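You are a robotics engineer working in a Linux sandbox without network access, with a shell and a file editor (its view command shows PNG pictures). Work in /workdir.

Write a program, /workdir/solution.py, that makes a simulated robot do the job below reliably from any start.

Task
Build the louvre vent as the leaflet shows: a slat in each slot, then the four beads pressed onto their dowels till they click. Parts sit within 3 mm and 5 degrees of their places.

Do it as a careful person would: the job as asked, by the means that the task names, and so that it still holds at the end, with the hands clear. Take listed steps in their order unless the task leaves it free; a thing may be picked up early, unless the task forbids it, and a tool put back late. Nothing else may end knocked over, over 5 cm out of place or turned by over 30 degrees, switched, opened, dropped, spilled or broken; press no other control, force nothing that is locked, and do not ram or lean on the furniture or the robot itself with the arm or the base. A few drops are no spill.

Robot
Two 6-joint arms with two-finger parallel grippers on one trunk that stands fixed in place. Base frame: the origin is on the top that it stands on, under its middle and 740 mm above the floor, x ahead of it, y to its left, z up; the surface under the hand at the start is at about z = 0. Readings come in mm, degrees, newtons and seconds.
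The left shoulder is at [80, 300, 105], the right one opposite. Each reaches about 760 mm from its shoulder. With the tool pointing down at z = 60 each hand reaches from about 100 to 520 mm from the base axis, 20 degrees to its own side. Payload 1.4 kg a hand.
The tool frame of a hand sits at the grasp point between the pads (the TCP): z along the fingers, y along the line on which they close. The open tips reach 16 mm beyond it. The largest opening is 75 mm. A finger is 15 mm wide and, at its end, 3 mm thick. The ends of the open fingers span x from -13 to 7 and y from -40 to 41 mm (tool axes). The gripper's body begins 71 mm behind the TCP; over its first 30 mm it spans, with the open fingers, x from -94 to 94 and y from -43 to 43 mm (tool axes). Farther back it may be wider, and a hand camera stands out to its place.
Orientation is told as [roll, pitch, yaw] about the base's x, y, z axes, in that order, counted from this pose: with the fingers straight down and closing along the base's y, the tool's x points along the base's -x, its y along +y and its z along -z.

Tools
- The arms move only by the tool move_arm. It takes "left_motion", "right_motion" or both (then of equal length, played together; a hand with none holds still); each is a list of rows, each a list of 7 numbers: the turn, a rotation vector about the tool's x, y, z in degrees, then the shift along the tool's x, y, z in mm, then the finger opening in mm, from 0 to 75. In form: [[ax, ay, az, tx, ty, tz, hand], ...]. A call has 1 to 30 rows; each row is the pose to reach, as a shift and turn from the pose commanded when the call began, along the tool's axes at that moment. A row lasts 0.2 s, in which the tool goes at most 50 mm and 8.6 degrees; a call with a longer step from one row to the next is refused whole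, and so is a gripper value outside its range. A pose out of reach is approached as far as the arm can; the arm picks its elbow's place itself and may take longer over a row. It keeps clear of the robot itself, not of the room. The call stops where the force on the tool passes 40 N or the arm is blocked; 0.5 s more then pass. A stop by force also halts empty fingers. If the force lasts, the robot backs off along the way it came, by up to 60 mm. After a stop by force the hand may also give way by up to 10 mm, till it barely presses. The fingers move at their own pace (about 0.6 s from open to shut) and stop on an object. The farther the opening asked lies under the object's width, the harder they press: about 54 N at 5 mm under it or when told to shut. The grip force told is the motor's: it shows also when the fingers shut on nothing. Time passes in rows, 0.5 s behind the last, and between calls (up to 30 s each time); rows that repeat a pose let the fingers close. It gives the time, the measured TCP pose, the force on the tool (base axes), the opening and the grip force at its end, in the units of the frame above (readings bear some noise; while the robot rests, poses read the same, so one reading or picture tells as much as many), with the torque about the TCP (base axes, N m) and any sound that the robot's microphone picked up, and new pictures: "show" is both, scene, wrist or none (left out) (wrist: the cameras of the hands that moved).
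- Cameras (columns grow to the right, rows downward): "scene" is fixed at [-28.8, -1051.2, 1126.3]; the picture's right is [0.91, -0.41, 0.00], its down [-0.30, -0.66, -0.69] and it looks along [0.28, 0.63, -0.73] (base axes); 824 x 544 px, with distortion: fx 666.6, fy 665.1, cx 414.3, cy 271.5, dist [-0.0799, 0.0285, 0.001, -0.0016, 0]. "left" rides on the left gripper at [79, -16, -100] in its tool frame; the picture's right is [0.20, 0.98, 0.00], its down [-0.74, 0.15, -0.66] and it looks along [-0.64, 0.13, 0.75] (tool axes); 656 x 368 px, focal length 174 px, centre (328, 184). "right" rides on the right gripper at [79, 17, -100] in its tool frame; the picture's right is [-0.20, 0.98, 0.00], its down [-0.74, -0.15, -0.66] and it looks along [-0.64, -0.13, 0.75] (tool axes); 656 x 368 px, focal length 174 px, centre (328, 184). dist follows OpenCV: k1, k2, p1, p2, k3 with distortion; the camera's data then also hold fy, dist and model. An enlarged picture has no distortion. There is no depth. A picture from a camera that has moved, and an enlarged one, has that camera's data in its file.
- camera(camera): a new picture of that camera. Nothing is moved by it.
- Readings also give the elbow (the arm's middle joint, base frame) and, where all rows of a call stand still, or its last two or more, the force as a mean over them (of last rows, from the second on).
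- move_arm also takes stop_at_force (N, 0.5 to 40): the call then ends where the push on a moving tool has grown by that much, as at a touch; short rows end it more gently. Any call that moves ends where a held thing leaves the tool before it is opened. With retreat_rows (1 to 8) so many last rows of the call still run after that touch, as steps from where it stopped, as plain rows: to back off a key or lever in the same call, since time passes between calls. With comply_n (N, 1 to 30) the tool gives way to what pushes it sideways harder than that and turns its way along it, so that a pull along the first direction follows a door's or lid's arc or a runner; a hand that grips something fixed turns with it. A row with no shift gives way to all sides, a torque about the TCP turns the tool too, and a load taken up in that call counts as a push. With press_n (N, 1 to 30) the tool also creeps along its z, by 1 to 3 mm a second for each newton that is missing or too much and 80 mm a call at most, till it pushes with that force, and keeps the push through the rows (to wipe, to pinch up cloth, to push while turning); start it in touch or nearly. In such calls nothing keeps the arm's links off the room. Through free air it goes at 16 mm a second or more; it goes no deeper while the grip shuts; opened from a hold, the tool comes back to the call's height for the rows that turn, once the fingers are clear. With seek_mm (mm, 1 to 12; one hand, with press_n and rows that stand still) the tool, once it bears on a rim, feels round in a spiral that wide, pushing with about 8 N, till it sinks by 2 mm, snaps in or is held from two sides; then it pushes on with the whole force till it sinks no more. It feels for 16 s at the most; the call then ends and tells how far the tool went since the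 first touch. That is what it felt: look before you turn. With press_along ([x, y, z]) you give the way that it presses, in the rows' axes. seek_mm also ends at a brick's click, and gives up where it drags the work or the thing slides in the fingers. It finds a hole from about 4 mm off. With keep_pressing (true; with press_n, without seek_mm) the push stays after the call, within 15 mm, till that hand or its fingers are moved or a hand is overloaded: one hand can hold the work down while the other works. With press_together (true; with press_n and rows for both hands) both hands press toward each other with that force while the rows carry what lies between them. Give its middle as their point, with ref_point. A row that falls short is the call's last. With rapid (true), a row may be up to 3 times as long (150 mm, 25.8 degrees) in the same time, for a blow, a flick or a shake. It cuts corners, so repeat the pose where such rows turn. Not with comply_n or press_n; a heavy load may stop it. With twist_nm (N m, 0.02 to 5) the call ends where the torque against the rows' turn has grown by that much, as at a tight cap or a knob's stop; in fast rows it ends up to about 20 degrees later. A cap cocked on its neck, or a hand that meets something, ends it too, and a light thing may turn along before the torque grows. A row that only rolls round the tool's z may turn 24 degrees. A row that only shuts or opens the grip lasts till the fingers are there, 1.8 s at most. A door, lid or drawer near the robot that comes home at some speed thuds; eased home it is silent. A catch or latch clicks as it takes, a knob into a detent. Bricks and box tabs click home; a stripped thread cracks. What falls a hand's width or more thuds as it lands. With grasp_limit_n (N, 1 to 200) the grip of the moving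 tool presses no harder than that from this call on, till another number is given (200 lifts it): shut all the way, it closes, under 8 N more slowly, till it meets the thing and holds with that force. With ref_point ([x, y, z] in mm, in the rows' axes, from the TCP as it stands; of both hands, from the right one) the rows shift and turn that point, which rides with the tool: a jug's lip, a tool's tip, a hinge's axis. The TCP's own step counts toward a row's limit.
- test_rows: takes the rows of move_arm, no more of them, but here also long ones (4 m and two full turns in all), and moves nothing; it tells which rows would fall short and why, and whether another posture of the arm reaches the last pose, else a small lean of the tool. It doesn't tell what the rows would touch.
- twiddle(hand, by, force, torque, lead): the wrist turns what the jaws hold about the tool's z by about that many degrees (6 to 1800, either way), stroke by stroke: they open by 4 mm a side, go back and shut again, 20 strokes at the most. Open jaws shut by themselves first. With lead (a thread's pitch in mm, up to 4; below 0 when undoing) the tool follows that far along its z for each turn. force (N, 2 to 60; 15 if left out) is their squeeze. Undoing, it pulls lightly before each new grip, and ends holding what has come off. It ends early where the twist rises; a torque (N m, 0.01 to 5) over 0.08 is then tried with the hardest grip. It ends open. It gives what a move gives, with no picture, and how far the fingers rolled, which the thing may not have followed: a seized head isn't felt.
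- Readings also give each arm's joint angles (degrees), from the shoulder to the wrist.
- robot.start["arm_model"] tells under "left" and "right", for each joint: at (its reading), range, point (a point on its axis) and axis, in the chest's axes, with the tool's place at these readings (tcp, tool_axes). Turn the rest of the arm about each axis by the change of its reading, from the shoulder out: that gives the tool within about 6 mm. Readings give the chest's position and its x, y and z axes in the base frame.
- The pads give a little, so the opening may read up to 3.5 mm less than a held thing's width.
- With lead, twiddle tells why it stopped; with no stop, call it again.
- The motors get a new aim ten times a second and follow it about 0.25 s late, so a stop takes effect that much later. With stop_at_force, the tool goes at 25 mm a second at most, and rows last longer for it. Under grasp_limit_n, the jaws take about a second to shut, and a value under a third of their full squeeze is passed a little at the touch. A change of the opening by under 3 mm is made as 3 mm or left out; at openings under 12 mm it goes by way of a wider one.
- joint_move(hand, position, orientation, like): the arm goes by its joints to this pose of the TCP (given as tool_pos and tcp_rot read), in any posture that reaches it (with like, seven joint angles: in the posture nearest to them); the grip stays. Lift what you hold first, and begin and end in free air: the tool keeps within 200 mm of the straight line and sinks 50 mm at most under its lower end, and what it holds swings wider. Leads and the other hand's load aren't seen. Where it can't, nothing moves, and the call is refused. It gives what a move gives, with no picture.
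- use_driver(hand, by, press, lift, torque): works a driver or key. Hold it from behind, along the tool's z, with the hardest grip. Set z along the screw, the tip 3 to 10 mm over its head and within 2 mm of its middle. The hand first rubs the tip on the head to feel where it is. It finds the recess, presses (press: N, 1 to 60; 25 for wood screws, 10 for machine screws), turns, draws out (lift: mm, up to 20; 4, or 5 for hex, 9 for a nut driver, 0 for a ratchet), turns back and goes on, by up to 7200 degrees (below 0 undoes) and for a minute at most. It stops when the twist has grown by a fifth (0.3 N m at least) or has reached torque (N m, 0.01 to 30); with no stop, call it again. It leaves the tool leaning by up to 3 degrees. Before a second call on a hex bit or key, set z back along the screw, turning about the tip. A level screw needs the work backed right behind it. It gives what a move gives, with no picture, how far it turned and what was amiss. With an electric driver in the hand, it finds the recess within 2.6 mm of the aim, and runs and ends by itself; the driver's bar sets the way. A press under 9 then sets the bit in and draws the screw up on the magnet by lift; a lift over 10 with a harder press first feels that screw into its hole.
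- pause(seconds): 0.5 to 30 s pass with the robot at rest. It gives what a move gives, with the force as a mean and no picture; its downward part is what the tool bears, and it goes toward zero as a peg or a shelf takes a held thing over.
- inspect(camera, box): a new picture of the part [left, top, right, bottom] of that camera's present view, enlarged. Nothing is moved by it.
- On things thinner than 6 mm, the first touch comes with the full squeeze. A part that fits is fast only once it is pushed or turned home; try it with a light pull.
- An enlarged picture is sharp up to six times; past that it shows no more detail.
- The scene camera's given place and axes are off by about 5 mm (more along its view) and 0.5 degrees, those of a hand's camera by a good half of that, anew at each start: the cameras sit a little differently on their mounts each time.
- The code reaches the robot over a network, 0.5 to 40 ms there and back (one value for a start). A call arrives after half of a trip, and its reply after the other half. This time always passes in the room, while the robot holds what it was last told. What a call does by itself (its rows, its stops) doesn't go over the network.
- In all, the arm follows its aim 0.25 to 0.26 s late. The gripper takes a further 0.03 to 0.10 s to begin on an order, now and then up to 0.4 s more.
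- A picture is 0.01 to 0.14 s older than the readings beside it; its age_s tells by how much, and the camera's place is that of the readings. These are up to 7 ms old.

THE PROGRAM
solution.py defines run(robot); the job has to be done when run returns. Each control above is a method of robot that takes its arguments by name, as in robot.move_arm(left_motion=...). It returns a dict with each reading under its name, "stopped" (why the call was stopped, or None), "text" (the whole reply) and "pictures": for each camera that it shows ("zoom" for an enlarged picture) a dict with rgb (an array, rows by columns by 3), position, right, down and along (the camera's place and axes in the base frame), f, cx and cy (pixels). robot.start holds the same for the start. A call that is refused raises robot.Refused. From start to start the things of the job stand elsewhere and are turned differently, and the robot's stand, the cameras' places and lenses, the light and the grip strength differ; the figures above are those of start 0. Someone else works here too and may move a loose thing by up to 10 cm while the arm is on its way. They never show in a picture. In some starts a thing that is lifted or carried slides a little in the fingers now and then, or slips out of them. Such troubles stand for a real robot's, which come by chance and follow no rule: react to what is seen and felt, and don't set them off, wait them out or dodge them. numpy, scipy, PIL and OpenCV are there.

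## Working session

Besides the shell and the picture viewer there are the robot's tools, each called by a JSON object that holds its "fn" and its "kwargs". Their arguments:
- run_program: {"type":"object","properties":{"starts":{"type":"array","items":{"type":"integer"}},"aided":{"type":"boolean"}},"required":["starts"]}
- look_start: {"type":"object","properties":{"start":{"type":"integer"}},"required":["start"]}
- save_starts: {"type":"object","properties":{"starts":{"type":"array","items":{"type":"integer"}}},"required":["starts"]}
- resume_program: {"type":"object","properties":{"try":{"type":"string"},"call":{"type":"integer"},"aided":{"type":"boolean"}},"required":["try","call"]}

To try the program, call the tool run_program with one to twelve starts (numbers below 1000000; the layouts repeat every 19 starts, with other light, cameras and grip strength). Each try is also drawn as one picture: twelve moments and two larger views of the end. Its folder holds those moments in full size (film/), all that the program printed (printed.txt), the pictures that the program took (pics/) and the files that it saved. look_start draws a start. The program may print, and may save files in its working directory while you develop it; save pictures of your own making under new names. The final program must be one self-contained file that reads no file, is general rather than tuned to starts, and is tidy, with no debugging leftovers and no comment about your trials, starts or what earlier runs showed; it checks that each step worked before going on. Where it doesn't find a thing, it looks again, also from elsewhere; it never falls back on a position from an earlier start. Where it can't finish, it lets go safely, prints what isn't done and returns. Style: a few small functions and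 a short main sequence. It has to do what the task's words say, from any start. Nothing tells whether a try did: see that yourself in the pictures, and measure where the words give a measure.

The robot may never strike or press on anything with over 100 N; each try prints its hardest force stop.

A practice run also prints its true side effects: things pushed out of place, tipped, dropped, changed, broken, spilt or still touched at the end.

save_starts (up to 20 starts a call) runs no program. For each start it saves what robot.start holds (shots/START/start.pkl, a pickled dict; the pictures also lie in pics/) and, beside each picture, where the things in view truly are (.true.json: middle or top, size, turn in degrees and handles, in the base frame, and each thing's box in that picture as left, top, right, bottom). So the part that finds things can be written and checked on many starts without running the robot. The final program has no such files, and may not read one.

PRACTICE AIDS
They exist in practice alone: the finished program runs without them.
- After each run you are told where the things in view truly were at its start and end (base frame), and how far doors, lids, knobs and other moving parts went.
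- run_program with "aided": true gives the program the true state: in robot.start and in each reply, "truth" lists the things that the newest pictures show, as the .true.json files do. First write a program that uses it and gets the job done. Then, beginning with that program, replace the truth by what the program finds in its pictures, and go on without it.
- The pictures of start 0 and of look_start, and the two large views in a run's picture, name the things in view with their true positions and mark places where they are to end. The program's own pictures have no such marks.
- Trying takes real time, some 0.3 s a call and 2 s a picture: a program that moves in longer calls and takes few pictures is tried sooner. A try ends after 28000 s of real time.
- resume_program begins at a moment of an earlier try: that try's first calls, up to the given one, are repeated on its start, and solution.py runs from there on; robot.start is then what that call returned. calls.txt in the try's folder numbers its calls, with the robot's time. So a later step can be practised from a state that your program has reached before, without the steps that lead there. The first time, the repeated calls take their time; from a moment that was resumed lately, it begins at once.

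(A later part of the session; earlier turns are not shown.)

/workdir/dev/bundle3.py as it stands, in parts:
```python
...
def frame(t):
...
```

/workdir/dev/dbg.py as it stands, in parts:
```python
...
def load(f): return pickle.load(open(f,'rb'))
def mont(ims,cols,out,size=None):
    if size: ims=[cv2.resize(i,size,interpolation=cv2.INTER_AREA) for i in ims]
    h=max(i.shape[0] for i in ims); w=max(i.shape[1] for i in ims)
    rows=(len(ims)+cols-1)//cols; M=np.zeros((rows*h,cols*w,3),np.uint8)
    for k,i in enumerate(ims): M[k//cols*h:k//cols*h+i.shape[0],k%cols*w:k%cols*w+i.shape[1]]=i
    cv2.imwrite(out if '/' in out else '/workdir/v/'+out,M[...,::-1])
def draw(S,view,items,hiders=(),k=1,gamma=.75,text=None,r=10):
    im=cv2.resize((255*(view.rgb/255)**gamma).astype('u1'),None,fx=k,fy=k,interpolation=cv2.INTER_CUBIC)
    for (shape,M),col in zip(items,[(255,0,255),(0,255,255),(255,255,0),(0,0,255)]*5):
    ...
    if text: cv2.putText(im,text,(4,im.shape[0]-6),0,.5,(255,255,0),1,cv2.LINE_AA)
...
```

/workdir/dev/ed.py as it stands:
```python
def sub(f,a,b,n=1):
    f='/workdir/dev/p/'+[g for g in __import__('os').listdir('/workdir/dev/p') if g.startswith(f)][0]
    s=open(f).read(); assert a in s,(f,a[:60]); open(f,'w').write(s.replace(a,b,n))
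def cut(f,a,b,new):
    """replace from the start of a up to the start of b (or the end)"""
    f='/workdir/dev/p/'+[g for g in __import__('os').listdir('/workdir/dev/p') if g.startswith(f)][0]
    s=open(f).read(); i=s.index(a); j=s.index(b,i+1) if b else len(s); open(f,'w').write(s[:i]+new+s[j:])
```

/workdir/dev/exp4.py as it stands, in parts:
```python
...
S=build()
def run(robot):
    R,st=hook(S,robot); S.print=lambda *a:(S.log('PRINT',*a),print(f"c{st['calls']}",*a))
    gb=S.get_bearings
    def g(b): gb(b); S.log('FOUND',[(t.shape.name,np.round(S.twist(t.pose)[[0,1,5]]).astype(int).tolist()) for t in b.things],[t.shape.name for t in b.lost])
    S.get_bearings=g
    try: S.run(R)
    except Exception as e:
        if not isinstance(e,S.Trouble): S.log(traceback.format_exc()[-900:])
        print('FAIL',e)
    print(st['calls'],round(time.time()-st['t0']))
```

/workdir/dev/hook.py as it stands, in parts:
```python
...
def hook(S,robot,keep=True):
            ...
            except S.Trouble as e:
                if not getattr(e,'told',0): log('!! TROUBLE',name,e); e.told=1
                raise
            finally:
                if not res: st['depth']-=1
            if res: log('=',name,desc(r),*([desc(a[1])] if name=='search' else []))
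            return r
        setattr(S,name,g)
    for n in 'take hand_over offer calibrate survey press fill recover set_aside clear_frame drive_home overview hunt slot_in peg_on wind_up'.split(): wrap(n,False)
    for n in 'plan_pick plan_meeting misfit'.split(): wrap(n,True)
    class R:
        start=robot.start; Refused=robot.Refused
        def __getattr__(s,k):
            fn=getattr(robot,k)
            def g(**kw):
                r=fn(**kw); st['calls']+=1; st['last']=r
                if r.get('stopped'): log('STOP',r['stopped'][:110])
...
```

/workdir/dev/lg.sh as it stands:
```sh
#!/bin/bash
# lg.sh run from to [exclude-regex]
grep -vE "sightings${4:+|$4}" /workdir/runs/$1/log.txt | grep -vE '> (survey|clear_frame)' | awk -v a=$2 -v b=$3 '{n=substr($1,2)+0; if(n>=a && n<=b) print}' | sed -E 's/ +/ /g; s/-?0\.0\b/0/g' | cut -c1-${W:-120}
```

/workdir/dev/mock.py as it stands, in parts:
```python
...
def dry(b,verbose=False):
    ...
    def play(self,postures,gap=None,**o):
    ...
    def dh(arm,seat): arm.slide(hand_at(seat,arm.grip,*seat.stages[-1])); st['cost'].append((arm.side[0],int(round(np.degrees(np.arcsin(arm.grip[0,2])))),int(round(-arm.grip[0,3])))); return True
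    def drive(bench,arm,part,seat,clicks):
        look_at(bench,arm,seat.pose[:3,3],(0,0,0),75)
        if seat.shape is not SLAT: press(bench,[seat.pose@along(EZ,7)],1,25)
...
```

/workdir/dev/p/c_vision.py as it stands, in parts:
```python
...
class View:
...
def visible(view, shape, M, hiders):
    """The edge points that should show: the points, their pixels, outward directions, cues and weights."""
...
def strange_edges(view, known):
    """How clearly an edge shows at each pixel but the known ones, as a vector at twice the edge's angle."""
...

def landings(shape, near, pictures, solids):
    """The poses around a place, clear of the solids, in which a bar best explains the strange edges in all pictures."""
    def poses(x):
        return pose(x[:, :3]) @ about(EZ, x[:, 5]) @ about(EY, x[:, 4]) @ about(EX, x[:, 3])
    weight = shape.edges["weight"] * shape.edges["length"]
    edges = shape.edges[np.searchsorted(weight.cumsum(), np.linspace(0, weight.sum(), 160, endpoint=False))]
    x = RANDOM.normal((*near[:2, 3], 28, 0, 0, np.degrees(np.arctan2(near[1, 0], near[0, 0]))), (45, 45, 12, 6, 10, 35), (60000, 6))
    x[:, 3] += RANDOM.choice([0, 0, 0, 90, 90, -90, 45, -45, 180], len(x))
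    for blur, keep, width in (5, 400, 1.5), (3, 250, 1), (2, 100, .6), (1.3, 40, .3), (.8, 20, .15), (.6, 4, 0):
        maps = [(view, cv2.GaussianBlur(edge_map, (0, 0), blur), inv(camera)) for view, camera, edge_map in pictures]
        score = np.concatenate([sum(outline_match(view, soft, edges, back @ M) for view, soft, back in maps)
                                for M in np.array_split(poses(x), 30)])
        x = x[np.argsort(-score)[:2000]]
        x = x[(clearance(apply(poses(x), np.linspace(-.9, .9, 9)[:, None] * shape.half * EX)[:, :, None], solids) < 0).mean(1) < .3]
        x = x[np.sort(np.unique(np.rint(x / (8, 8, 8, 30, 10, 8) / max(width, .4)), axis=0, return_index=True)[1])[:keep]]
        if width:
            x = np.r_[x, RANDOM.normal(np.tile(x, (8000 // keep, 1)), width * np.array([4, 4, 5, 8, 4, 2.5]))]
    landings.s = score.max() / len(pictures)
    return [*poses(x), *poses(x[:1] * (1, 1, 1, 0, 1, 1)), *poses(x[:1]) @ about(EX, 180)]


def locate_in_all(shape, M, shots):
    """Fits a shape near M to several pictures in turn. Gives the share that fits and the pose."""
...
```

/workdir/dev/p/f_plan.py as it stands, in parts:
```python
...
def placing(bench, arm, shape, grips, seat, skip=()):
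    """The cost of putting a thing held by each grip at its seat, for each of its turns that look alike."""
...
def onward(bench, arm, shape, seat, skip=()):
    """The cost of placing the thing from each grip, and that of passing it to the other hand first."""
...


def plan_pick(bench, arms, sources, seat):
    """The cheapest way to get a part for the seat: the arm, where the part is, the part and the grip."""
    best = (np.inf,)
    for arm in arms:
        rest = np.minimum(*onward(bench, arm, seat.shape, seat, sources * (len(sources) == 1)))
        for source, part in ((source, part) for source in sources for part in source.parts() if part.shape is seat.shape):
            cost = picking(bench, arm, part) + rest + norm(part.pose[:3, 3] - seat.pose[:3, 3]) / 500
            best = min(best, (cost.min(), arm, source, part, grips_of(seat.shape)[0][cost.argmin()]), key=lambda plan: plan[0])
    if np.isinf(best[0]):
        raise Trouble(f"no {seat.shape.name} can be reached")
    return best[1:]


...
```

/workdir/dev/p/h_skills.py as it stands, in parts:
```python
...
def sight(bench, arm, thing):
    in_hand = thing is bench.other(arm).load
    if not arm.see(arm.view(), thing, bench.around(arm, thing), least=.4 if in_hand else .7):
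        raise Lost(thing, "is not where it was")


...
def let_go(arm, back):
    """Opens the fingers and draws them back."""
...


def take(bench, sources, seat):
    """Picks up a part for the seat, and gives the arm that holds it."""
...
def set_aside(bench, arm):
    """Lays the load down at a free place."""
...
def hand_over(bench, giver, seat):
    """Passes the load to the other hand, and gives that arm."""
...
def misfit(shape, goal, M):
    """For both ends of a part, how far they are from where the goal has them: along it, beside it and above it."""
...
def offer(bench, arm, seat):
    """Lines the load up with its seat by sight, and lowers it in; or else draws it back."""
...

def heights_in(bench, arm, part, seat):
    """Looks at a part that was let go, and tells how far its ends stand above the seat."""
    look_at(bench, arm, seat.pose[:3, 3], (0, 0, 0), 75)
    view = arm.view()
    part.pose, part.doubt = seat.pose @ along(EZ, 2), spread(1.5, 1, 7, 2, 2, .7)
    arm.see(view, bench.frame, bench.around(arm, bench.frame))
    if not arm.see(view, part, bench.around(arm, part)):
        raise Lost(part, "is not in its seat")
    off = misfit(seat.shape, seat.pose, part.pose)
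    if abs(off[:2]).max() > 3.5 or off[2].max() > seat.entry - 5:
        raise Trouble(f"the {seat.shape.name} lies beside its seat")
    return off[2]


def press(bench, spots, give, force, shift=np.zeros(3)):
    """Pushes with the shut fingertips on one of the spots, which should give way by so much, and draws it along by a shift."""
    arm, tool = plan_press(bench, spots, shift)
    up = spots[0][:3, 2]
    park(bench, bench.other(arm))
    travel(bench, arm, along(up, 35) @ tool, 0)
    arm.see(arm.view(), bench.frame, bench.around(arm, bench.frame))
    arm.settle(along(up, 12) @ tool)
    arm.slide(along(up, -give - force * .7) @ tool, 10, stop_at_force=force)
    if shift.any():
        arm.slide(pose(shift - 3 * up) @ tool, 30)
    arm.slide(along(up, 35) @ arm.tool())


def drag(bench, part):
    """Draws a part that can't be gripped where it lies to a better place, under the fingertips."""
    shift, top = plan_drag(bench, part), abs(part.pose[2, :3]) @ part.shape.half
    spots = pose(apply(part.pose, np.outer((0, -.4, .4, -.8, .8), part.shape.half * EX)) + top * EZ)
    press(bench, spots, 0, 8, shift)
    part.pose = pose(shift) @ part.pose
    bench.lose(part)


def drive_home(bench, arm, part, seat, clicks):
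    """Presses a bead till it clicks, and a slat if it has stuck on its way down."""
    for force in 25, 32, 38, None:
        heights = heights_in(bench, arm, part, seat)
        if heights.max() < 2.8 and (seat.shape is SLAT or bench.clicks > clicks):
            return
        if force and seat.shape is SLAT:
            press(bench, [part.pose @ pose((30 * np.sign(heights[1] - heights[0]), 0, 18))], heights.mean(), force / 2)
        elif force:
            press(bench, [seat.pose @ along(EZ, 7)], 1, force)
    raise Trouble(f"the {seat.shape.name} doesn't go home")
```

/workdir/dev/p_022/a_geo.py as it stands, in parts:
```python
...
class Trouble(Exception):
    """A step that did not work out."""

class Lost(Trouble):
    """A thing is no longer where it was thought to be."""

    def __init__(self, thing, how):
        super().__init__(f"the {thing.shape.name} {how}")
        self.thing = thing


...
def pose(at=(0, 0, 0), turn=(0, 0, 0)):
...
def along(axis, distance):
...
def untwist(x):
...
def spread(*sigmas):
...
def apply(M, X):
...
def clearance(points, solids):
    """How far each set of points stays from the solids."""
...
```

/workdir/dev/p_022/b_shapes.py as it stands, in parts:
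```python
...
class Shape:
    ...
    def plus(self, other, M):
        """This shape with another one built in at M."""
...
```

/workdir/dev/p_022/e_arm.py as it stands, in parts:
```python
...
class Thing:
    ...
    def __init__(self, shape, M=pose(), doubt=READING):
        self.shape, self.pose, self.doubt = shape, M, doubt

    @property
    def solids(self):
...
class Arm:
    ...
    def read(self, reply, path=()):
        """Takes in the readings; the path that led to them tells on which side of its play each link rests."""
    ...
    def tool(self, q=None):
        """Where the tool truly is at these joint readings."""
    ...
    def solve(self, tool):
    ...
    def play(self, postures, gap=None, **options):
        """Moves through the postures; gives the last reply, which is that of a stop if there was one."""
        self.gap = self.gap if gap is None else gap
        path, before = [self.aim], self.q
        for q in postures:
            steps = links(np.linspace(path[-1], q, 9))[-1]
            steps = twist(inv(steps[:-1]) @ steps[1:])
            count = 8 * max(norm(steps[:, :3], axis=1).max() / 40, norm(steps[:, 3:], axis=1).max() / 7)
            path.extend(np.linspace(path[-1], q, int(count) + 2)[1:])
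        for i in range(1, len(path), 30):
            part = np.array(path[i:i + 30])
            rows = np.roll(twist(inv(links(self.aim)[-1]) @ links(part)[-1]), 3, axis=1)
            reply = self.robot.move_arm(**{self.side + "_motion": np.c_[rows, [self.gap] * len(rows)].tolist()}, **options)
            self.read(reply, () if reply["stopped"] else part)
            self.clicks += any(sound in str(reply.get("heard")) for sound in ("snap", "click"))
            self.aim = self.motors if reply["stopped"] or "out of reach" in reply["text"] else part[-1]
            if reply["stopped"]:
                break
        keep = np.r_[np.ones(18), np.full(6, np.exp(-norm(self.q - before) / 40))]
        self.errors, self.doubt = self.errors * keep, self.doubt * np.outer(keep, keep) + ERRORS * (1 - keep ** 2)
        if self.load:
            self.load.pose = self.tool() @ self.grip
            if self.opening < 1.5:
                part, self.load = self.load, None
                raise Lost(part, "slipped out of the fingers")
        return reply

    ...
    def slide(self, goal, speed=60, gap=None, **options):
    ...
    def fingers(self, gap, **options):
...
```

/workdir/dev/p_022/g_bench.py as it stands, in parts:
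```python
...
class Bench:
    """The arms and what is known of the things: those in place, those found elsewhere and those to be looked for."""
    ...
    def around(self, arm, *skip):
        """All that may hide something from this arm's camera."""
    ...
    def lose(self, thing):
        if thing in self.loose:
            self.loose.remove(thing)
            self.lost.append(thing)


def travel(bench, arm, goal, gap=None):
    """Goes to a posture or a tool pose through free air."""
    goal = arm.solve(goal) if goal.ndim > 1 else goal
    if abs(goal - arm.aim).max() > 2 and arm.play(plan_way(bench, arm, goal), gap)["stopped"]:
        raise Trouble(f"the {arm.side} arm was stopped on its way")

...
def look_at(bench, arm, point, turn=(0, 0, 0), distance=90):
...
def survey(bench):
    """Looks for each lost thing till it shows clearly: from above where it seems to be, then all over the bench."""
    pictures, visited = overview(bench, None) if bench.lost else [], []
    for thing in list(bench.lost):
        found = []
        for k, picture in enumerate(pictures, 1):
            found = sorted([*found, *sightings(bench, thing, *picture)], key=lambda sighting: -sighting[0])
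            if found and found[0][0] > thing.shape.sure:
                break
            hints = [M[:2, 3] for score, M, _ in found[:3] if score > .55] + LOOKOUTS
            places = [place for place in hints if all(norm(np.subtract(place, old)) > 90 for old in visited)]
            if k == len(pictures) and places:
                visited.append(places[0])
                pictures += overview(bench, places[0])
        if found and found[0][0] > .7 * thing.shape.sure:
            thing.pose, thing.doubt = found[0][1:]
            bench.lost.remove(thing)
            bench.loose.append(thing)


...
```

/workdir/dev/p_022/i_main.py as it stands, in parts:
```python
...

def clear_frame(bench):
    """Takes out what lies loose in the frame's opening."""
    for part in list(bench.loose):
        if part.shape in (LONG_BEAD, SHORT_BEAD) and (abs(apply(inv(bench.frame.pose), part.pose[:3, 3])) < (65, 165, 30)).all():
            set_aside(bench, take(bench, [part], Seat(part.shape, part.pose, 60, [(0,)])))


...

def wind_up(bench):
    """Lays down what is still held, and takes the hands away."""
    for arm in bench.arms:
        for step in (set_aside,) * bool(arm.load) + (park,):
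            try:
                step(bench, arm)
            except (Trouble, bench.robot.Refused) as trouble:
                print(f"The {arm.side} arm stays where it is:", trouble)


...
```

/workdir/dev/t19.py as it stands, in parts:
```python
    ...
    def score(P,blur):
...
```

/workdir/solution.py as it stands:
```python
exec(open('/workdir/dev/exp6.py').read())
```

```bash
cd /workdir/dev; cat > /tmp/e.py <<'E'
from ed import *
sub('c',"    landings.s = score.max() / len(pictures)\n","")
sub('c',"def landings(",'''def lies_free(shape, M, solids):
    """Whether a bar at these poses keeps out of the solids."""
    axis = apply(M, np.linspace(-.9, .9, 9)[:, None] * shape.half * EX)
    return (clearance(axis[..., None, :], solids) < 1).mean(-1) < .3


def landings(''')
sub('c',"        x = x[(clearance(apply(poses(x), np.linspace(-.9, .9, 9)[:, None] * shape.half * EX)[:, :, None], solids) < 0).mean(1) < .3]\n","        x = x[lies_free(shape, poses(x), solids)]\n")
sub('c',"np.tile(x, (8000 // keep, 1))","np.tile(x, (8000 // keep, 1))")
sub('a','''class Lost(Trouble):''','''class NoGrip(Trouble):
    """No hand can take a part where it lies."""


class Lost(Trouble):''')
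sub('e','''        self.shape, self.pose, self.doubt = shape, M, doubt
''','''        self.shape, self.pose, self.doubt = shape, M, doubt
        self.stray = False  # whether it has been lost, and so may lie anyhow
''')
sub('e','''            if self.opening < 1.5:
                part''','''            if self.opening < 1.5:
                part''')
sub('f',"norm(part.pose[:3, 3] - seat.pose[:3, 3]) / 500\n","norm(part.pose[:3, 3] - seat.pose[:3, 3]) / 500 - 15 * part.stray\n")
sub('f','raise Trouble(f"no {seat.shape.name} can be reached")','raise NoGrip(f"no {seat.shape.name} can be reached")')
sub('g','''            self.lost.append(thing)
''','''            self.lost.append(thing)
            thing.stray = not isinstance(thing, Holder)

    def find(self, thing, M, doubt):
        thing.pose, thing.doubt = M, doubt
        self.lost.remove(thing)
        self.loose.append(thing)
''')
sub('g','''            thing.pose, thing.doubt = found[0][1:]
            bench.lost.remove(thing)
            bench.loose.append(thing)
''','''            bench.find(thing, *found[0][1:])


def hunt(bench, part):
    """Looks from three sides at the place where a part was lost, to find it however it has landed."""
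    arm, shots, pictures = bench.arms[int(part.pose[1, 3] < 0)], [], []
    for yaw in 0, 70, -70:
        look_at(bench, arm, (*part.pose[:2, 3], 20), (0, 0, yaw), 120)
        view = arm.view()
        arm.see(view, bench.frame, bench.around(arm, bench.frame), least=.6)
        camera, hiders = arm.tool() @ arm.eye, arm.hiders(bench.things)
        known = np.concatenate([visible(view, t.shape, inv(camera) @ t.pose, hiders)[1] for t in bench.things])
        shots.append((view, camera, hiders))
        pictures.append((view, camera, strange_edges(view, known)))
    solids = FIXTURES + [s for t in bench.things for s in t.solids]
    fits = [locate_in_all(part.shape, M, shots) for M in landings(part.shape, part.pose, pictures, solids)]
    fits = [(score + .025 * M[2, 2], M) for score, M in fits if score > .55 and lies_free(part.shape, M, solids)]
    if fits:
        bench.find(part, max(fits, key=lambda fit: fit[0])[1], spread(2, 2, 2, 2, 1, 1))


def search(bench):
    """Looks for all that is lost."""
    for part in [t for t in bench.lost if t.stray]:
        with contextlib.suppress(Trouble):
            hunt(bench, part)
    survey(bench)
''')
sub('h','least=.4 if in_hand else .7)','least=.4 if in_hand or thing.stray else .7)')
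sub('h','''    arm.slide(along(up, -give - force * .7) @ tool, 10, stop_at_force=force)
    if shift.any():
        arm.slide(pose(shift - 3 * up) @ tool, 30)
''','''    pushed = along(up, -give - force * .7) @ tool
    arm.slide(pushed, 10, stop_at_force=max(force, 20))
    if shift.any():
        arm.play(arm.solve(along(shift, np.linspace(.1, 1, 10)) @ pushed), stop_at_force=25)
''')
sub('h','''    press(bench, spots, 0, 8, shift)
    part.pose = pose(shift) @ part.pose
    bench.lose(part)
''','''    press(bench, spots, 0, 11, shift)
    part.pose = pose(shift) @ part.pose
''')
sub('h','''raise Trouble(f"the {seat.shape.name} lies beside its seat")''','''raise Lost(part, "lies beside its seat")''')
sub('h','''raise Trouble(f"the {seat.shape.name} doesn't go home")''','''raise Lost(part, "doesn't go home")''')
sub('h','def heights_in(bench, arm, part, seat):','def heights_in(bench, part, seat):')
sub('h','''    look_at(bench, arm, seat.pose[:3, 3], (0, 0, 0), 75)
''','''    arm = min(bench.arms, key=lambda arm: norm((arm.tool() - seat.pose)[:3, 3]))
    look_at(bench, arm, seat.pose[:3, 3], (0, 0, 0), 75)
''')
sub('h','def drive_home(bench, arm, part, seat, clicks):','def drive_home(bench, part, seat, clicks):')
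sub('h','heights_in(bench, arm, part, seat)\n','heights_in(bench, part, seat)\n')
cut('i','def clear_frame','def wind_up','''def in_the_way(bench):
    """The loose parts that lie on the frame or in it."""
    parts = [t for t in bench.loose if not isinstance(t, Holder)]
    axes = [apply(inv(bench.frame.pose) @ t.pose, np.linspace(-EX, EX, 9) * t.shape.half) for t in parts]
    return [t for t, axis in zip(parts, axes) if (abs(axis[:, :2]) < (95, 195)).all(1).any()]


def lies_in(seat, part):
    return part.shape is seat.shape and any(abs(misfit(part.shape, seat.pose, part.pose @ M)).max() < 3 for M in part.shape.alike)


def fetch(bench, sources, seat):
    """Picks up a part from one of the sources; if there is no grip to be had, one is moved and looked for anew."""
    if not sources:
        raise Trouble(f"no {seat.shape.name} is to be found")
    with contextlib.suppress(NoGrip):
        return take(bench, sources, seat)
    source = sources[RANDOM.integers(len(sources))]
    if source.shape is seat.shape:
        with contextlib.suppress(Trouble):
            drag(bench, source)
    raise Lost(source, "can't be gripped where it is")


def pick_for(bench, seat):
    """Clears the frame of other parts, and gives an arm that holds a part for the seat."""
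    for part in in_the_way(bench):
        if part.shape is not seat.shape:
            set_aside(bench, fetch(bench, [part], Seat(part.shape, part.pose, 60, [(0,)])))
    return fetch(bench, in_the_way(bench) or [t for t in bench.loose if any(part.shape is seat.shape for part in t.parts())], seat)


def regrip(bench, arm, seat):
    """Passes the load from hand to hand till one holds it so that it can go into the seat, and gives that arm."""
    for patience in 3, 6, 12, 100:
        costs = placing(bench, arm, seat.shape, arm.grip[None], seat)[0]
        if costs.min() < onward(bench, arm, seat.shape, seat)[1].min() + patience:
            arm.grip = arm.grip @ seat.shape.alike[costs.argmin()]
            return arm
        arm = hand_over(bench, arm, seat)
    raise Trouble(f"no hand gets a fit grip on the {seat.shape.name}")


def resume(bench, seat):
    """Gives the arm that still holds a part for the seat, if one does. A slat gets a new grip now and then."""
    for arm in bench.arms:
        if arm.load:
            arm.fingers(0)
            if arm.load.shape is not seat.shape:
                return set_aside(bench, arm)
            return hand_over(bench, arm, seat) if seat.shape is SLAT and bench.whim % 2 else arm


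def fit(bench, seat, clicks):
    """One attempt at filling a seat, from wherever the last one left off."""
    arm = resume(bench, seat)
    if not arm:
        search(bench)
    part = None if arm else next((t for t in bench.loose if lies_in(seat, t)), None)
    if not part:
        arm = regrip(bench, arm or pick_for(bench, seat), seat)
        part = arm.load
        offer(bench, arm, seat)
        let_go(arm, seat.pose[:3, 2])
    drive_home(bench, part, seat, clicks)
    bench.loose.remove(part)
    bench.frame.shape = bench.frame.shape.plus(part.shape, inv(bench.frame.pose) @ seat.pose @ (LEAN if part.shape is SLAT else pose()))


def fill(bench, seat, attempts=10):
    clicks = bench.clicks
    for attempt in range(attempts):
        bench.whim = attempt
        try:
            return fit(bench, seat, clicks)
        except Trouble as trouble:
            if attempt == attempts - 1:
                raise
            print("Trying again:", trouble)
            if isinstance(trouble, Lost) and not any(arm.load is trouble.thing for arm in bench.arms):
                bench.lose(trouble.thing)


''')
E
PYTHONPATH=. python3 /tmp/e.py; sed -i "s/def drive(bench,arm,part,seat,clicks):/def drive(bench,part,seat,clicks):\n        arm=min(bench.arms, key=lambda arm: norm((arm.tool() - seat.pose)[:3, 3]))/" mock.py; sed -i "s/'take hand_over offer calibrate survey press fill recover set_aside clear_frame drive_home/'take hand_over offer calibrate press fill drag set_aside drive_home/" hook.py; python3 mock.py 3 2>&1 | cut -c1-300
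```

```text
3 13 ho 0 44s {('r', 0, 0): 4, ('l', -20, -2): 2, ('l', -10, 14): 1, ('l', -10, -1): 2} {} 
```

```bash
cd /workdir/dev; cat > exp7.py <<'E'
exec(open('/workdir/dev/exp4.py').read().replace('def run(','def run0('))
def run(robot):
    rng=np.random.default_rng(int(time.time()*1000)%10**6); orig=S.Arm.play; T=dict(load=None,n=0,left=5,drag=set())
    def play(self,postures,gap=None,**o):
        if self.load:
            if T['load'] is not self.load or T['n']==-99:
                T['load']=self.load; T['n']=(1 if rng.random()<.45 else rng.integers(2,14)) if rng.random()<.35 and T['left'] else -100
            T['n']-=1
            if T['n']==0:
                T['left']-=1; T['n']=-99; load=self.load; self.load=None; k=rng.integers(len(postures)//3+1,len(postures)+1)
                orig(self,postures[:k],gap,**o); orig(self,[self.aim]*2,self.opening+6); self.load=load
                S.print('DROP',load.shape.name,sys._getframe(1).f_code.co_name,sys._getframe(2).f_code.co_name,(self.tool()@self.grip)[:3,3].round())
                return orig(self,[self.aim]*2,0)
        return orig(self,postures,gap,**o)
    S.Arm.play=play; pp=S.plan_pick
    def plan_pick(b,arms,sources,seat):
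        if seat.shape is not S.SLAT and seat.shape.name not in T['drag']: T['drag'].add(seat.shape.name); raise S.NoGrip('test')
        return pp(b,arms,sources,seat)
    S.plan_pick=plan_pick; fd=S.Bench.find
    def find(b,t,M,d):
        if t.stray: S.print('found',t.shape.name,(M-t.pose)[:3,3].round(),'z',M[2,3].round(),'up',M[2,:3].round(1),sys._getframe(1).f_code.co_name)
        fd(b,t,M,d)
    S.Bench.find=find
    run0(robot)
E
echo "exec(open('/workdir/dev/exp7.py').read())" > ../solution.py; rm -rf ../runs/020_* ../runs/021_*; df -h /workdir | tail -1
```

```text
/dev/vda        252G  3.8G   78G   5% /
```

{"fn": "run_program", "kwargs": {"starts": [38,40,43,44]}}

```text
start 38: the program ran to its end; ended at 1534 s after 695 calls; force stops 7, the hardest at 52 N; side effects: none; picture: runs/024_start38/film.png
truly, at the start (base frame, mm): louvre slat middle [365.0, 315.0, 28.0], turned -91.0 degrees; louvre slat middle [364.0, 273.0, 28.0], turned -91.0 degrees; louvre slat middle [364.0, 231.0, 28.0], turned -91.0 degrees; louvre slat middle [363.0, 189.0, 28.0], turned -91.0 degrees; louvre slat middle [362.0, 147.0, 28.0], turned -91.0 degrees; louvre slat middle [217.0, -371.0, 28.0], turned -110.0 degrees; louvre slat middle [203.0, -411.0, 28.0], turned -110.0 degrees; louvre slat middle [189.0, -450.0, 28.0], turned -110.0 degrees; louvre slat middle [175.0, -490.0, 28.0], turned -110.0 degrees; long bead middle [481.0, -157.0, 6.0], turned -88.0 degrees; short bead middle [595.0, 226.0, 6.0], turned 28.0 degrees; long bead middle [533.0, -150.0, 6.0], turned -90.0 degrees; short bead middle [507.0, -510.0, 6.0], turned -51.0 degrees; slat holder middle [364.0, 231.0, 11.0], turned -91.0 degrees; slat holder middle [196.0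, -430.0, 11.0], turned -110.0 degrees
truly, at the end (base frame, mm): louvre slat middle [365.0, 315.0, 28.0], turned -91.0 degrees; louvre slat middle [364.0, 273.0, 28.0], turned -91.0 degrees; louvre slat middle [364.0, 231.0, 28.0], turned -91.0 degrees; louvre slat middle [363.0, 189.0, 28.0], turned -91.0 degrees; louvre slat middle [362.0, 147.0, 28.0], turned -91.0 degrees; louvre slat middle [335.0, -284.0, 20.0], turned -90.0 degrees; louvre slat middle [335.0, -250.0, 20.0], turned -90.0 degrees; louvre slat middle [294.0, -596.0, 18.0], turned -180.0 degrees; louvre slat middle [334.0, -216.0, 20.0], turned -90.0 degrees; long bead middle [481.0, -157.0, 6.0], turned -88.0 degrees; short bead middle [595.0, 226.0, 6.0], turned 28.0 degrees; long bead middle [533.0, -150.0, 6.0], turned -90.0 degrees; short bead middle [507.0, -510.0, 6.0], turned -51.0 degrees; slat holder middle [195.0, -432.0, 11.0], turned -110.0 degrees; slat holder middle [364.0, 231.0, 11.0], turned -91.0 degrees
c80 DROP slat slide take [ 180. -452.   68.]
c81 Trying again: the slat slipped out of the fingers
c88 found slat [ -1. -12. -43.] z 26.0 up [ 0. -1. -0.] hunt
c186 DROP slat slide slot_in [ 326. -240.   51.]
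c188 Trying again: the slat slipped out of the fingers
c250 found slat [ 62. 324. -48.] z 3.0 up [0. 1. 0.] survey
c258 Trying again: the slat can't be gripped where it is
c312 found slat [ 76. -29.   0.] z 3.0 up [0. 1. 0.] survey
c379 Trying again: the slat didn't go in
c437 Trying again: the slat didn't go in
c464 Trying again: the slat didn't go in
c521 Trying again: the slat didn't go in
c544 Trying again: the slat didn't go in
c604 Trying again: the slat didn't go in
c631 Trying again: the slat didn't go in
c690 Stopped, as the slat didn't go in. Not done: slat 3, slat 4, slat 5, slat 6, slat 7, slat 8, slat 9, long bead 1, long bead 2, short bead 1, short bead 2
695 1792

start 40: the program ran to its end; ended at 1184 s after 511 calls; force stops 0; side effects: none; picture: runs/024_start40/film.png
truly, at the start (base frame, mm): louvre slat middle [256.0, 434.0, 28.0], turned -101.0 degrees; louvre slat middle [248.0, 393.0, 28.0], turned -101.0 degrees; louvre slat middle [240.0, 351.0, 28.0], turned -101.0 degrees; louvre slat middle [232.0, 310.0, 28.0], turned -101.0 degrees; louvre slat middle [224.0, 269.0, 28.0], turned -101.0 degrees; louvre slat middle [302.0, -302.0, 28.0], turned -126.0 degrees; louvre slat middle [278.0, -335.0, 28.0], turned -126.0 degrees; louvre slat middle [253.0, -369.0, 28.0], turned -126.0 degrees; louvre slat middle [228.0, -403.0, 28.0], turned -126.0 degrees; long bead middle [431.0, -56.0, 6.0], turned -90.0 degrees; short bead middle [389.0, 539.0, 6.0], turned -72.0 degrees; long bead middle [478.0, -14.0, 6.0], turned -88.0 degrees; short bead middle [515.0, -343.0, 6.0], turned 61.0 degrees; slat holder middle [265.0, -352.0, 11.0], turned -126.0 degrees; slat holder middle [240.0, 351.0, 11.0], turned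 -101.0 degrees; leaflet middle [618.0, -1.0, 133.0], turned -89.0 degrees
truly, at the end (base frame, mm): louvre slat middle [256.0, 434.0, 28.0], turned -101.0 degrees; louvre slat middle [248.0, 393.0, 28.0], turned -101.0 degrees; louvre slat middle [240.0, 351.0, 28.0], turned -101.0 degrees; louvre slat middle [232.0, 310.0, 28.0], turned -101.0 degrees; louvre slat middle [224.0, 269.0, 28.0], turned -101.0 degrees; louvre slat middle [285.0, -134.0, 20.0], turned -90.0 degrees; louvre slat middle [171.0, -565.0, 3.0], turned 60.0 degrees; louvre slat middle [285.0, -100.0, 20.0], turned -90.0 degrees; louvre slat middle [285.0, -127.0, 43.0], turned -90.0 degrees; long bead middle [431.0, -56.0, 6.0], turned -90.0 degrees; short bead middle [389.0, 539.0, 6.0], turned -72.0 degrees; long bead middle [478.0, -14.0, 6.0], turned -88.0 degrees; short bead middle [515.0, -343.0, 6.0], turned 61.0 degrees; slat holder middle [240.0, 351.0, 11.0], turned -101.0 degrees; slat holder middle [266.0, -351.0, 11.0], turned -127.0 degrees
c78 DROP slat travel offer [ 308. -189.   96.]
c79 Trying again: the slat slipped out of the fingers
c86 found slat [ -7. -42. -92.] z 4.0 up [-0. -1.  0.] hunt
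c97 DROP slat slide take [ 240. -360.   50.]
c98 Trying again: the slat slipped out of the fingers
c105 found slat [ -0.   2. -22.] z 28.0 up [-0.  0.  1.] hunt
c133 DROP slat slide slot_in [ 270. -110.   50.]
c135 Trying again: the slat slipped out of the fingers
c199 found slat [ 54. 350. -47.] z 3.0 up [0. 1. 0.] survey
c201 Trying again: the holder can't be gripped where it is
c222 DROP slat slide slot_in [ 272. -118.   66.]
c224 Trying again: the slat slipped out of the fingers
c288 found slat [-16. 611. -62.] z 3.0 up [0. 1. 0.] survey
c354 Trying again: the slat didn't go in
c379 Trying again: the slat didn't go in
c432 Trying again: the slat didn't go in
c453 Trying again: the slat didn't go in
c506 Stopped, as the slat didn't go in. Not done: slat 2, slat 3, slat 4, slat 5, slat 6, slat 7, slat 8, slat 9, long bead 1, long bead 2, short bead 1, short bead 2
511 1413

start 43: the program ran to its end; ended at 1636 s after 794 calls; force stops 0; side effects: none; picture: runs/024_start43/film.png
truly, at the start (base frame, mm): louvre slat middle [335.0, 222.0, 28.0], turned -106.0 degrees; louvre slat middle [323.0, 182.0, 28.0], turned -106.0 degrees; louvre slat middle [312.0, 141.0, 28.0], turned -106.0 degrees; louvre slat middle [300.0, 101.0, 28.0], turned -106.0 degrees; louvre slat middle [289.0, 61.0, 28.0], turned -106.0 degrees; louvre slat middle [177.0, -521.0, 28.0], turned -63.0 degrees; louvre slat middle [196.0, -558.0, 28.0], turned -63.0 degrees; louvre slat middle [215.0, -595.0, 28.0], turned -63.0 degrees; louvre slat middle [234.0, -633.0, 28.0], turned -63.0 degrees; long bead middle [475.0, -151.0, 6.0], turned -94.0 degrees; short bead middle [550.0, 173.0, 6.0], turned -137.0 degrees; long bead middle [533.0, -250.0, 6.0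], turned -90.0 degrees; short bead middle [505.0, -569.0, 6.0], turned 72.0 degrees; slat holder middle [312.0, 141.0, 11.0], turned -106.0 degrees; leaflet middle [665.0, -260.0, 133.0], turned -91.0 degrees; slat holder middle [205.0, -577.0, 11.0], turned -63.0 degrees
truly, at the end (base frame, mm): louvre slat middle [335.0, -112.0, 20.0], turned 90.0 degrees; louvre slat middle [335.0, -146.0, 20.0], turned 90.0 degrees; louvre slat middle [335.0, -180.0, 20.0], turned 90.0 degrees; louvre slat middle [335.0, -214.0, 20.0], turned -90.0 degrees; louvre slat middle [335.0, -282.0, 20.0], turned -90.0 degrees; louvre slat middle [335.0, -384.0, 20.0], turned -90.0 degrees; louvre slat middle [335.0, -350.0, 20.0], turned 90.0 degrees; louvre slat middle [335.0, -316.0, 20.0], turned -90.0 degrees; louvre slat middle [336.0, -248.0, 20.0], turned 90.0 degrees; long bead middle [411.0, -250.0, 46.0], turned -90.0 degrees; short bead middle [335.0, -73.0, 46.0], turned -90.0 degrees; long bead middle [258.0, -250.0, 46.0], turned -90.0 degrees; short bead middle [335.0, -427.0, 46.0], turned 90.0 degrees; slat holder middle [209.0, -583.0, 11.0], turned -63.0 degrees
c92 DROP slat slide take [ 199. -559.   80.]
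c93 Trying again: the slat slipped out of the fingers
c100 found slat [  1.   2. -47.] z 34.0 up [-0.  -0.4  0.9] hunt
c122 DROP slat slide slot_in [ 343. -379.   59.]
c124 Trying again: the slat slipped out of the fingers
c131 found slat [  1.  11. -25.] z 35.0 up [0.3 0.6 0.7] hunt
c216 DROP slat slide take [ 239. -639.   73.]
c217 Trying again: the slat slipped out of the fingers
c224 found slat [ -1.   4. -37.] z 35.0 up [ 0.  -0.5  0.9] hunt
c236 DROP slat slide take [ 238. -635.   59.]
c237 Trying again: the slat slipped out of the fingers
c244 found slat [ 29. -59. -56.] z 3.0 up [ 0. -1. -0.] hunt
c292 DROP slat slide take [ 265. -693.   24.]
c293 Trying again: the slat slipped out of the fingers
c299 found slat [  1.   1. -20.] z 5.0 up [-0. -1. -0.] hunt
c596 Trying again: the long bead can't be gripped where it is
c603 found long bead [-0. 30. -0.] z 6.0 up [0.  0.1 1. ] hunt
c647 Trying again: the right arm is at the end of its reach
c694 Trying again: the short bead can't be gripped where it is
c701 found short bead [ 33. -58.  -0.] z 6.0 up [-0. -0.  1.] hunt
794 1840

start 44: the program ran to its end; ended at 411 s after 178 calls; force stops 0; side effects: none; picture: runs/024_start44/film.png
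truly, at the start (base frame, mm): louvre slat middle [245.0, 679.0, 28.0], turned -74.0 degrees; louvre slat middle [257.0, 639.0, 28.0], turned -74.0 degrees; louvre slat middle [269.0, 599.0, 28.0], turned -74.0 degrees; louvre slat middle [280.0, 558.0, 28.0], turned -74.0 degrees; louvre slat middle [292.0, 518.0, 28.0], turned -74.0 degrees; louvre slat middle [188.0, -29.0, 28.0], turned -84.0 degrees; louvre slat middle [193.0, -71.0, 28.0], turned -84.0 degrees; louvre slat middle [197.0, -112.0, 28.0], turned -84.0 degrees; louvre slat middle [202.0, -154.0, 28.0], turned -84.0 degrees; long bead middle [466.0, 192.0, 6.0], turned 93.0 degrees; short bead middle [534.0, 551.0, 6.0], turned -82.0 degrees; long bead middle [533.0, 250.0, 6.0], turned -90.0 degrees; short bead middle [444.0, -90.0, 6.0], turned 149.0 degrees; leaflet middle [666.0, 247.0, 133.0], turned -91.0 degrees; slat holder middle [195.0, -92.0, 11.0], turned -84.0 degrees; slat holder middle [269.0, 599.0, 11.0], turned -74.0 degrees
truly, at the end (base frame, mm): louvre slat middle [245.0, 679.0, 28.0], turned -74.0 degrees; louvre slat middle [257.0, 639.0, 28.0], turned -74.0 degrees; louvre slat middle [269.0, 599.0, 28.0], turned -74.0 degrees; louvre slat middle [280.0, 558.0, 28.0], turned -74.0 degrees; louvre slat middle [292.0, 518.0, 28.0], turned -74.0 degrees; louvre slat middle [335.0, 116.0, 20.0], turned -90.0 degrees; louvre slat middle [214.0, 159.0, 32.0], turned -180.0 degrees; louvre slat middle [197.0, -111.0, 28.0], turned -84.0 degrees; louvre slat middle [202.0, -153.0, 28.0], turned -84.0 degrees; long bead middle [466.0, 192.0, 6.0], turned 93.0 degrees; short bead middle [534.0, 551.0, 6.0], turned -82.0 degrees; long bead middle [533.0, 250.0, 6.0], turned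 -90.0 degrees; short bead middle [444.0, -90.0, 6.0], turned 149.0 degrees; slat holder middle [269.0, 599.0, 11.0], turned -74.0 degrees
c51 Trying again: the slat didn't go in
c128 DROP slat slide slot_in [325. 105.  68.]
c139 Trying again: the slat didn't go in
c144 Trying again: the slat doesn't show in the hand
c148 Trying again: the slat doesn't show in the hand
c153 Trying again: the slat doesn't show in the hand
c157 Trying again: the slat doesn't show in the hand
c162 Trying again: the slat doesn't show in the hand
c166 Trying again: the slat doesn't show in the hand
c170 Trying again: the slat doesn't show in the hand
c173 Trying again: the slat doesn't show in the hand
c176 Stopped, as the slat slipped out of the fingers. Not done: slat 2, slat 3, slat 4, slat 5, slat 6, slat 7, slat 8, slat 9, long bead 1, long bead 2, short bead 1, short bead 2
178 528
```

```bash
cd /workdir/dev; ./lg.sh 024_start38 186 196 | cut -c1-90 | awk 'NR<8 || NR%6==0' | head -16; ./lg.sh 024_start40 133 143 | grep 'see frame' | cut -c1-60;  ./lg.sh 024_start40 222 232 | grep 'see frame' | cut -c1-60; ./lg.sh 024_start44 128 148 | cut -c1-80 | head -20
```

```text
c186 PRINT DROP slat slide slot_in [ 326. -240. 51.]
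c187 !! TROUBLE slot_in the slat slipped out of the fingers
c188 PRINT Trying again: the slat slipped out of the fingers
c188 > hunt slat@[326, -240, 51] t555
c190 L336 p63 see frame 0.95 -0.4 0 -0.3 0 0.1 0.1
c192 L337 p64 see frame 0.94 0.9 -1.2 -0.3 -0.1 -0.1 -0.1
c195 L338 p65 see frame 0.78 -0.3 2.5 0.6 0.2 0 0.2
c195 L343 p64 locate_in_all slat 0.28 0.2 -0.1 0.1 0 0 0
c195 L349 p64 locate_in_all slat 0.31 0.1 0 0.1 0 -0.1 0
c195 L355 p64 locate_in_all slat 0.34 0.3 0.1 0.2 0.1 0 0
c195 L361 p64 locate_in_all slat 0.29 0 -0.1 0 0 -0.1 0
c195 L367 p64 locate_in_all slat 0.25 -0.3 0 -0.1 0 0 0
c195 L373 p64 locate_in_all slat 0.28 0.2 0.1 -0.1 0 0 0
c137 L189 p41 see frame 0.96 0.1 0.5 -0.3 0.1 0.1 -0.1
c139 L190 p42 see frame 0.94 0.2 -0.2 0.3 0 0 0
c142 L191 p43 see frame 0.75 -0.1 1.1 0.5 0.1 0 0.1
c226 L337 p79 see frame 0.88 -0.4 -0.1 -0.1 0 0 0
c228 L338 p80 see frame 0.82 -0.1 -0.6 0.2 0 0 -0.1
c231 L339 p81 see frame 0.72 -0.1 1.2 0.3 0.1 -0.1 0.2
c128 PRINT DROP slat slide slot_in [325. 105. 68.]
c130 L115 p41 see frame 0.96 0.6 -0.7 -0.7 -0.1 0 -0.1
c130 = misfit [[0,0],[-0.3,-0.1],[2.3,2.6]]
c132 L116 p42 see frame 0.96 1.2 -0.7 -0.9 -0.1 0 -0.1
c132 = misfit [[-0.2,-0.2],[3.0,3.3],[1.8,2.2]]
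c134 L117 p43 see frame 0.94 0 -0.4 -1.0 -0.1 0 0
c134 = misfit [[0.4,0.4],[3.8,4.0],[1.6,1.9]]
c136 L118 p44 see frame 0.89 -0.6 -0.3 -1.0 -0.2 0.1 0
c136 = misfit [[0.7,0.7],[3.2,3.2],[2.1,2.2]]
c138 L119 p45 see frame 0.93 -0.5 0.2 -0.1 0 0 0
c138 = misfit [[0.8,0.8],[3.7,3.7],[2.8,2.8]]
c139 !! TROUBLE offer the slat didn't go in
c139 PRINT Trying again: the slat didn't go in
c140 > hand_over right seat slat@[325, 140, 20] t360
c140 = plan_meeting [360, 50, 210, 0, -127, 127] [-12, 0, 26, 0, 20, 0]
c143 L120 p46 see_load slat 0.25 2.8 0.1 -0.1 0 -0.1 -0.1
c143 L121 p46 see_load slat 0.33 3.0 0 -0.1 0 -4.6 0
c143 L122 p46 see_load slat 0.33 2.7 0 -2.4 0 -3.0 0
c144 L123 p47 see_load slat 0.25 2.6 0.1 0 0 -0.1 -0.1
c144 L124 p47 see_load slat 0.33 2.8 0 -0.1 0 -4.6 0
```

```bash
cd /workdir/dev; cat > m.py <<'E'
"""m.py run:pic,pic ... montage across runs"""
import sys; from show import *
ims=[]; k=float(os.environ.get('K',1)); c=eval(os.environ.get('C','(150,0,490,230)'))
for a in sys.argv[1:]:
    run,ps=a.split(':')
    for n in ps.split(','):
        if n[0]=='p': im=draw(S,view(run,n[1:]),[],k=k)
        else: v,sh,M,doubt,hid,(s,x,_)=get(run,n); im=draw(S,v,[(sh,M@S.untwist(x))],hid,k=k)
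        im=np.ascontiguousarray(im[int(c[1]*k):int(c[3]*k),int(c[0]*k):int(c[2]*k)]); cv2.putText(im,run[-2:]+' '+n,(4,im.shape[0]-6),0,.5,(255,255,0),1,cv2.LINE_AA); ims.append(im)
mont(ims,max(1,min(len(ims),1700//ims[0].shape[1])),'a.png')
E
K=1.2 python3 m.py 024_start38:p63,p64,p65,343 024_start40:p41,p42,p43,p79,p80,p81 024_start44:p41,p46
```

```text
(no output)
```

View /workdir/v/a.png

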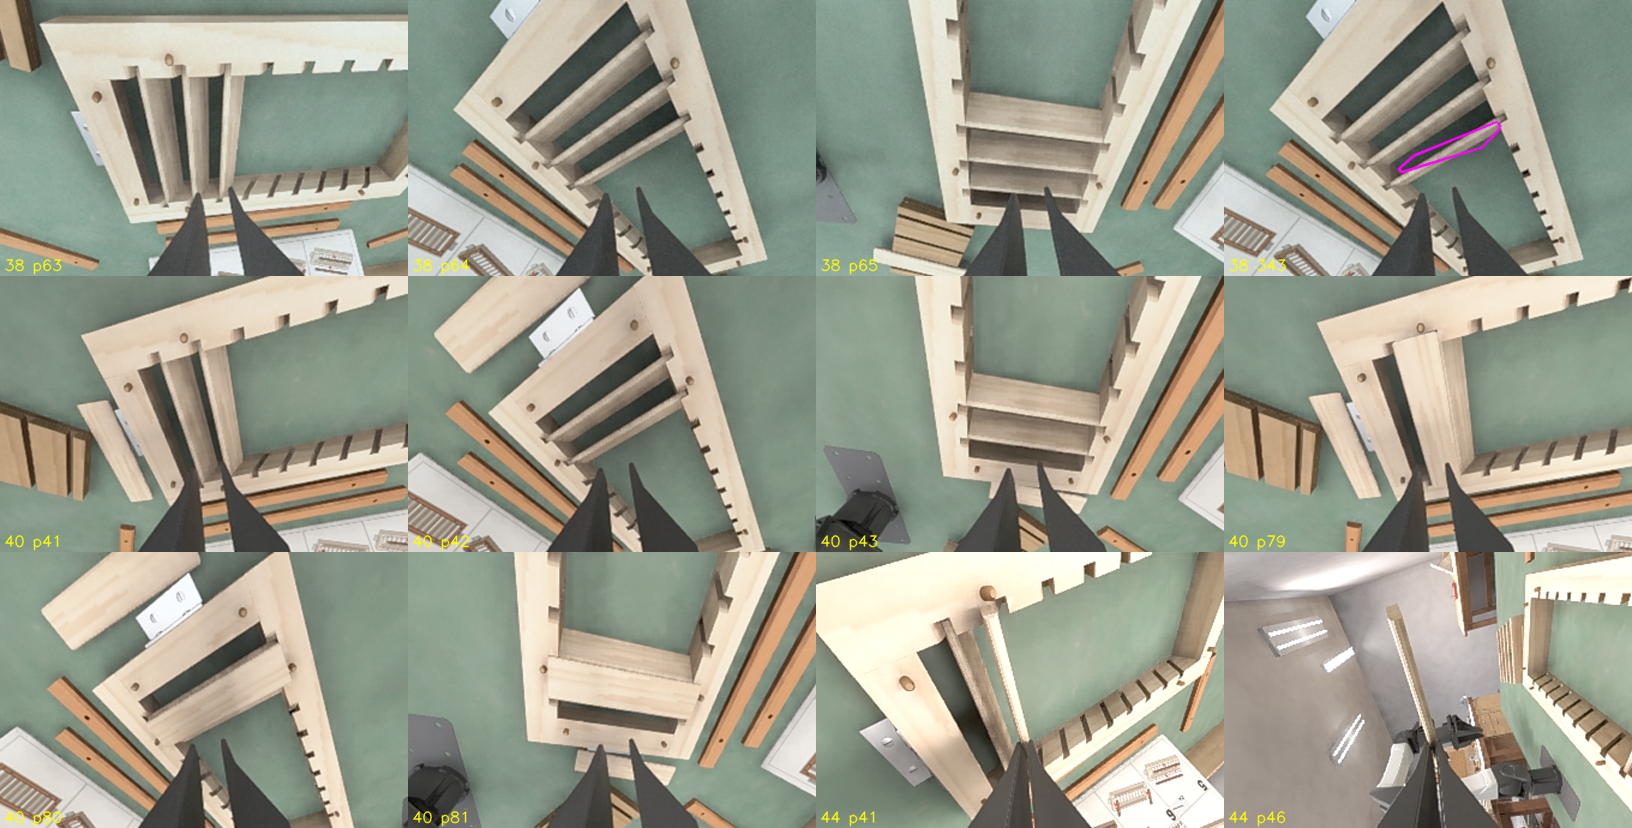

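```bash
cd /workdir/dev; ./lg.sh 024_start43 586 597 | cut -c1-150 | head -14; ./lg.sh 024_start43 684 694 | cut -c1-150 | head; sed -n 587,597p ../runs/024_start43/calls.txt | tr '\n' ';'; ./lg.sh 024_start43 638 648 | cut -c1-150 | tail -8
```

```text
c588 > drive_home slat@[342, -118, 29] seat slat@[343, -113, 20] 0 t1428
c590 L462 p145 see frame 0.91 -0.5 0.2 0.6 -0.1 0 0
c590 L463 p145 see slat 0.86 0 0.4 -0.9 2.1 0.1 0
c590 = misfit [[0,0],[1.0,1.0],[1.2,0.9]]
c590 > fill seat long bead@[418, -252, 46] t1433
c590 = misfit [[263.6,-262.8],[-121.8,-120.6],[-40,-40]]
c590 = misfit [[0.4,0.4],[-120.6,-121.8],[-40,-40]]
c590 = misfit [[99.4,98.7],[-53.9,-72.6],[-40,-40]]
c590 = misfit [[361.9,-163.8],[-72.6,-53.9],[-40,-40]]
c590 > take seat long bead@[418, -252, 46] t1433
c590 !! TROUBLE plan_pick test
c590 > drag long bead@[482, -153, 6] t1433
c590 > press 0 11 [0,-35.0,0] t1433
c592 L464 p146 see frame 0.89 0.1 1.0 -1.0 0 0.2 0
c684 STOP stopped in row 13 (right hand): the force on the tool changed by as much as was asked; the commanded pose now 
c684 TXT heard: snap
c687 L537 p171 see frame 0.81 -1.6 -0.6 0.7 -0.1 0.1 0.1
c687 L538 p171 see long bead 0.58 -0.3 -0.6 -1.8 0.1 0.3 0.1
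c687 = misfit [[-0.3,-0.3],[-0.7,-0.3],[0.8,-0.4]]
c687 > fill seat short bead@[341, -428, 46] t1625
c687 = misfit [[173.8,167.4],[-123.0,-164.9],[-40,-40]]
c687 = misfit [[309.0,32.2],[-164.9,-123.0],[-40,-40]]
c687 = misfit [[236.4,191.4],[653.4,549.9],[-40,-40]]
c687 = misfit [[333.0,94.8],[549.9,653.4],[-40,-40]]
587 1205.5 s move_arm;588 1206.6 s move_arm;589 1210.7 s move_arm;590 1210.7 s inspect;591 1217.6 s move_arm;592 1217.6 s inspect;593 1221.3 s move_arm;594 1223.9 s move_arm;595 1226.4 s move_arm;596 1227.5 s move_arm;597 1232.6 s move_arm;c646 L522 p161 see long bead 0.91 0 3.6 1.8 0.3 0.1 0.2
c646 = plan_pick right long bead@[543, -252, 6] long bead@[543, -252, 6] [-60, 0, -8, 0, 160, 0]
c647 !! TROUBLE take the right arm is at the end of its reach
c647 PRINT Trying again: the right arm is at the end of its reach
c647 = misfit [[263.5,-262.9],[-277.2,-277.1],[-39.9,-40.1]]
c647 = misfit [[0.3,0.3],[-277.1,-277.2],[-40.1,-39.9]]
c647 > take seat long bead@[265, -251, 46] t1555
c647 = plan_pick right long bead@[543, -252, 6] long bead@[543, -252, 6] [-60, 0, -8, 0, 160, 0]
```

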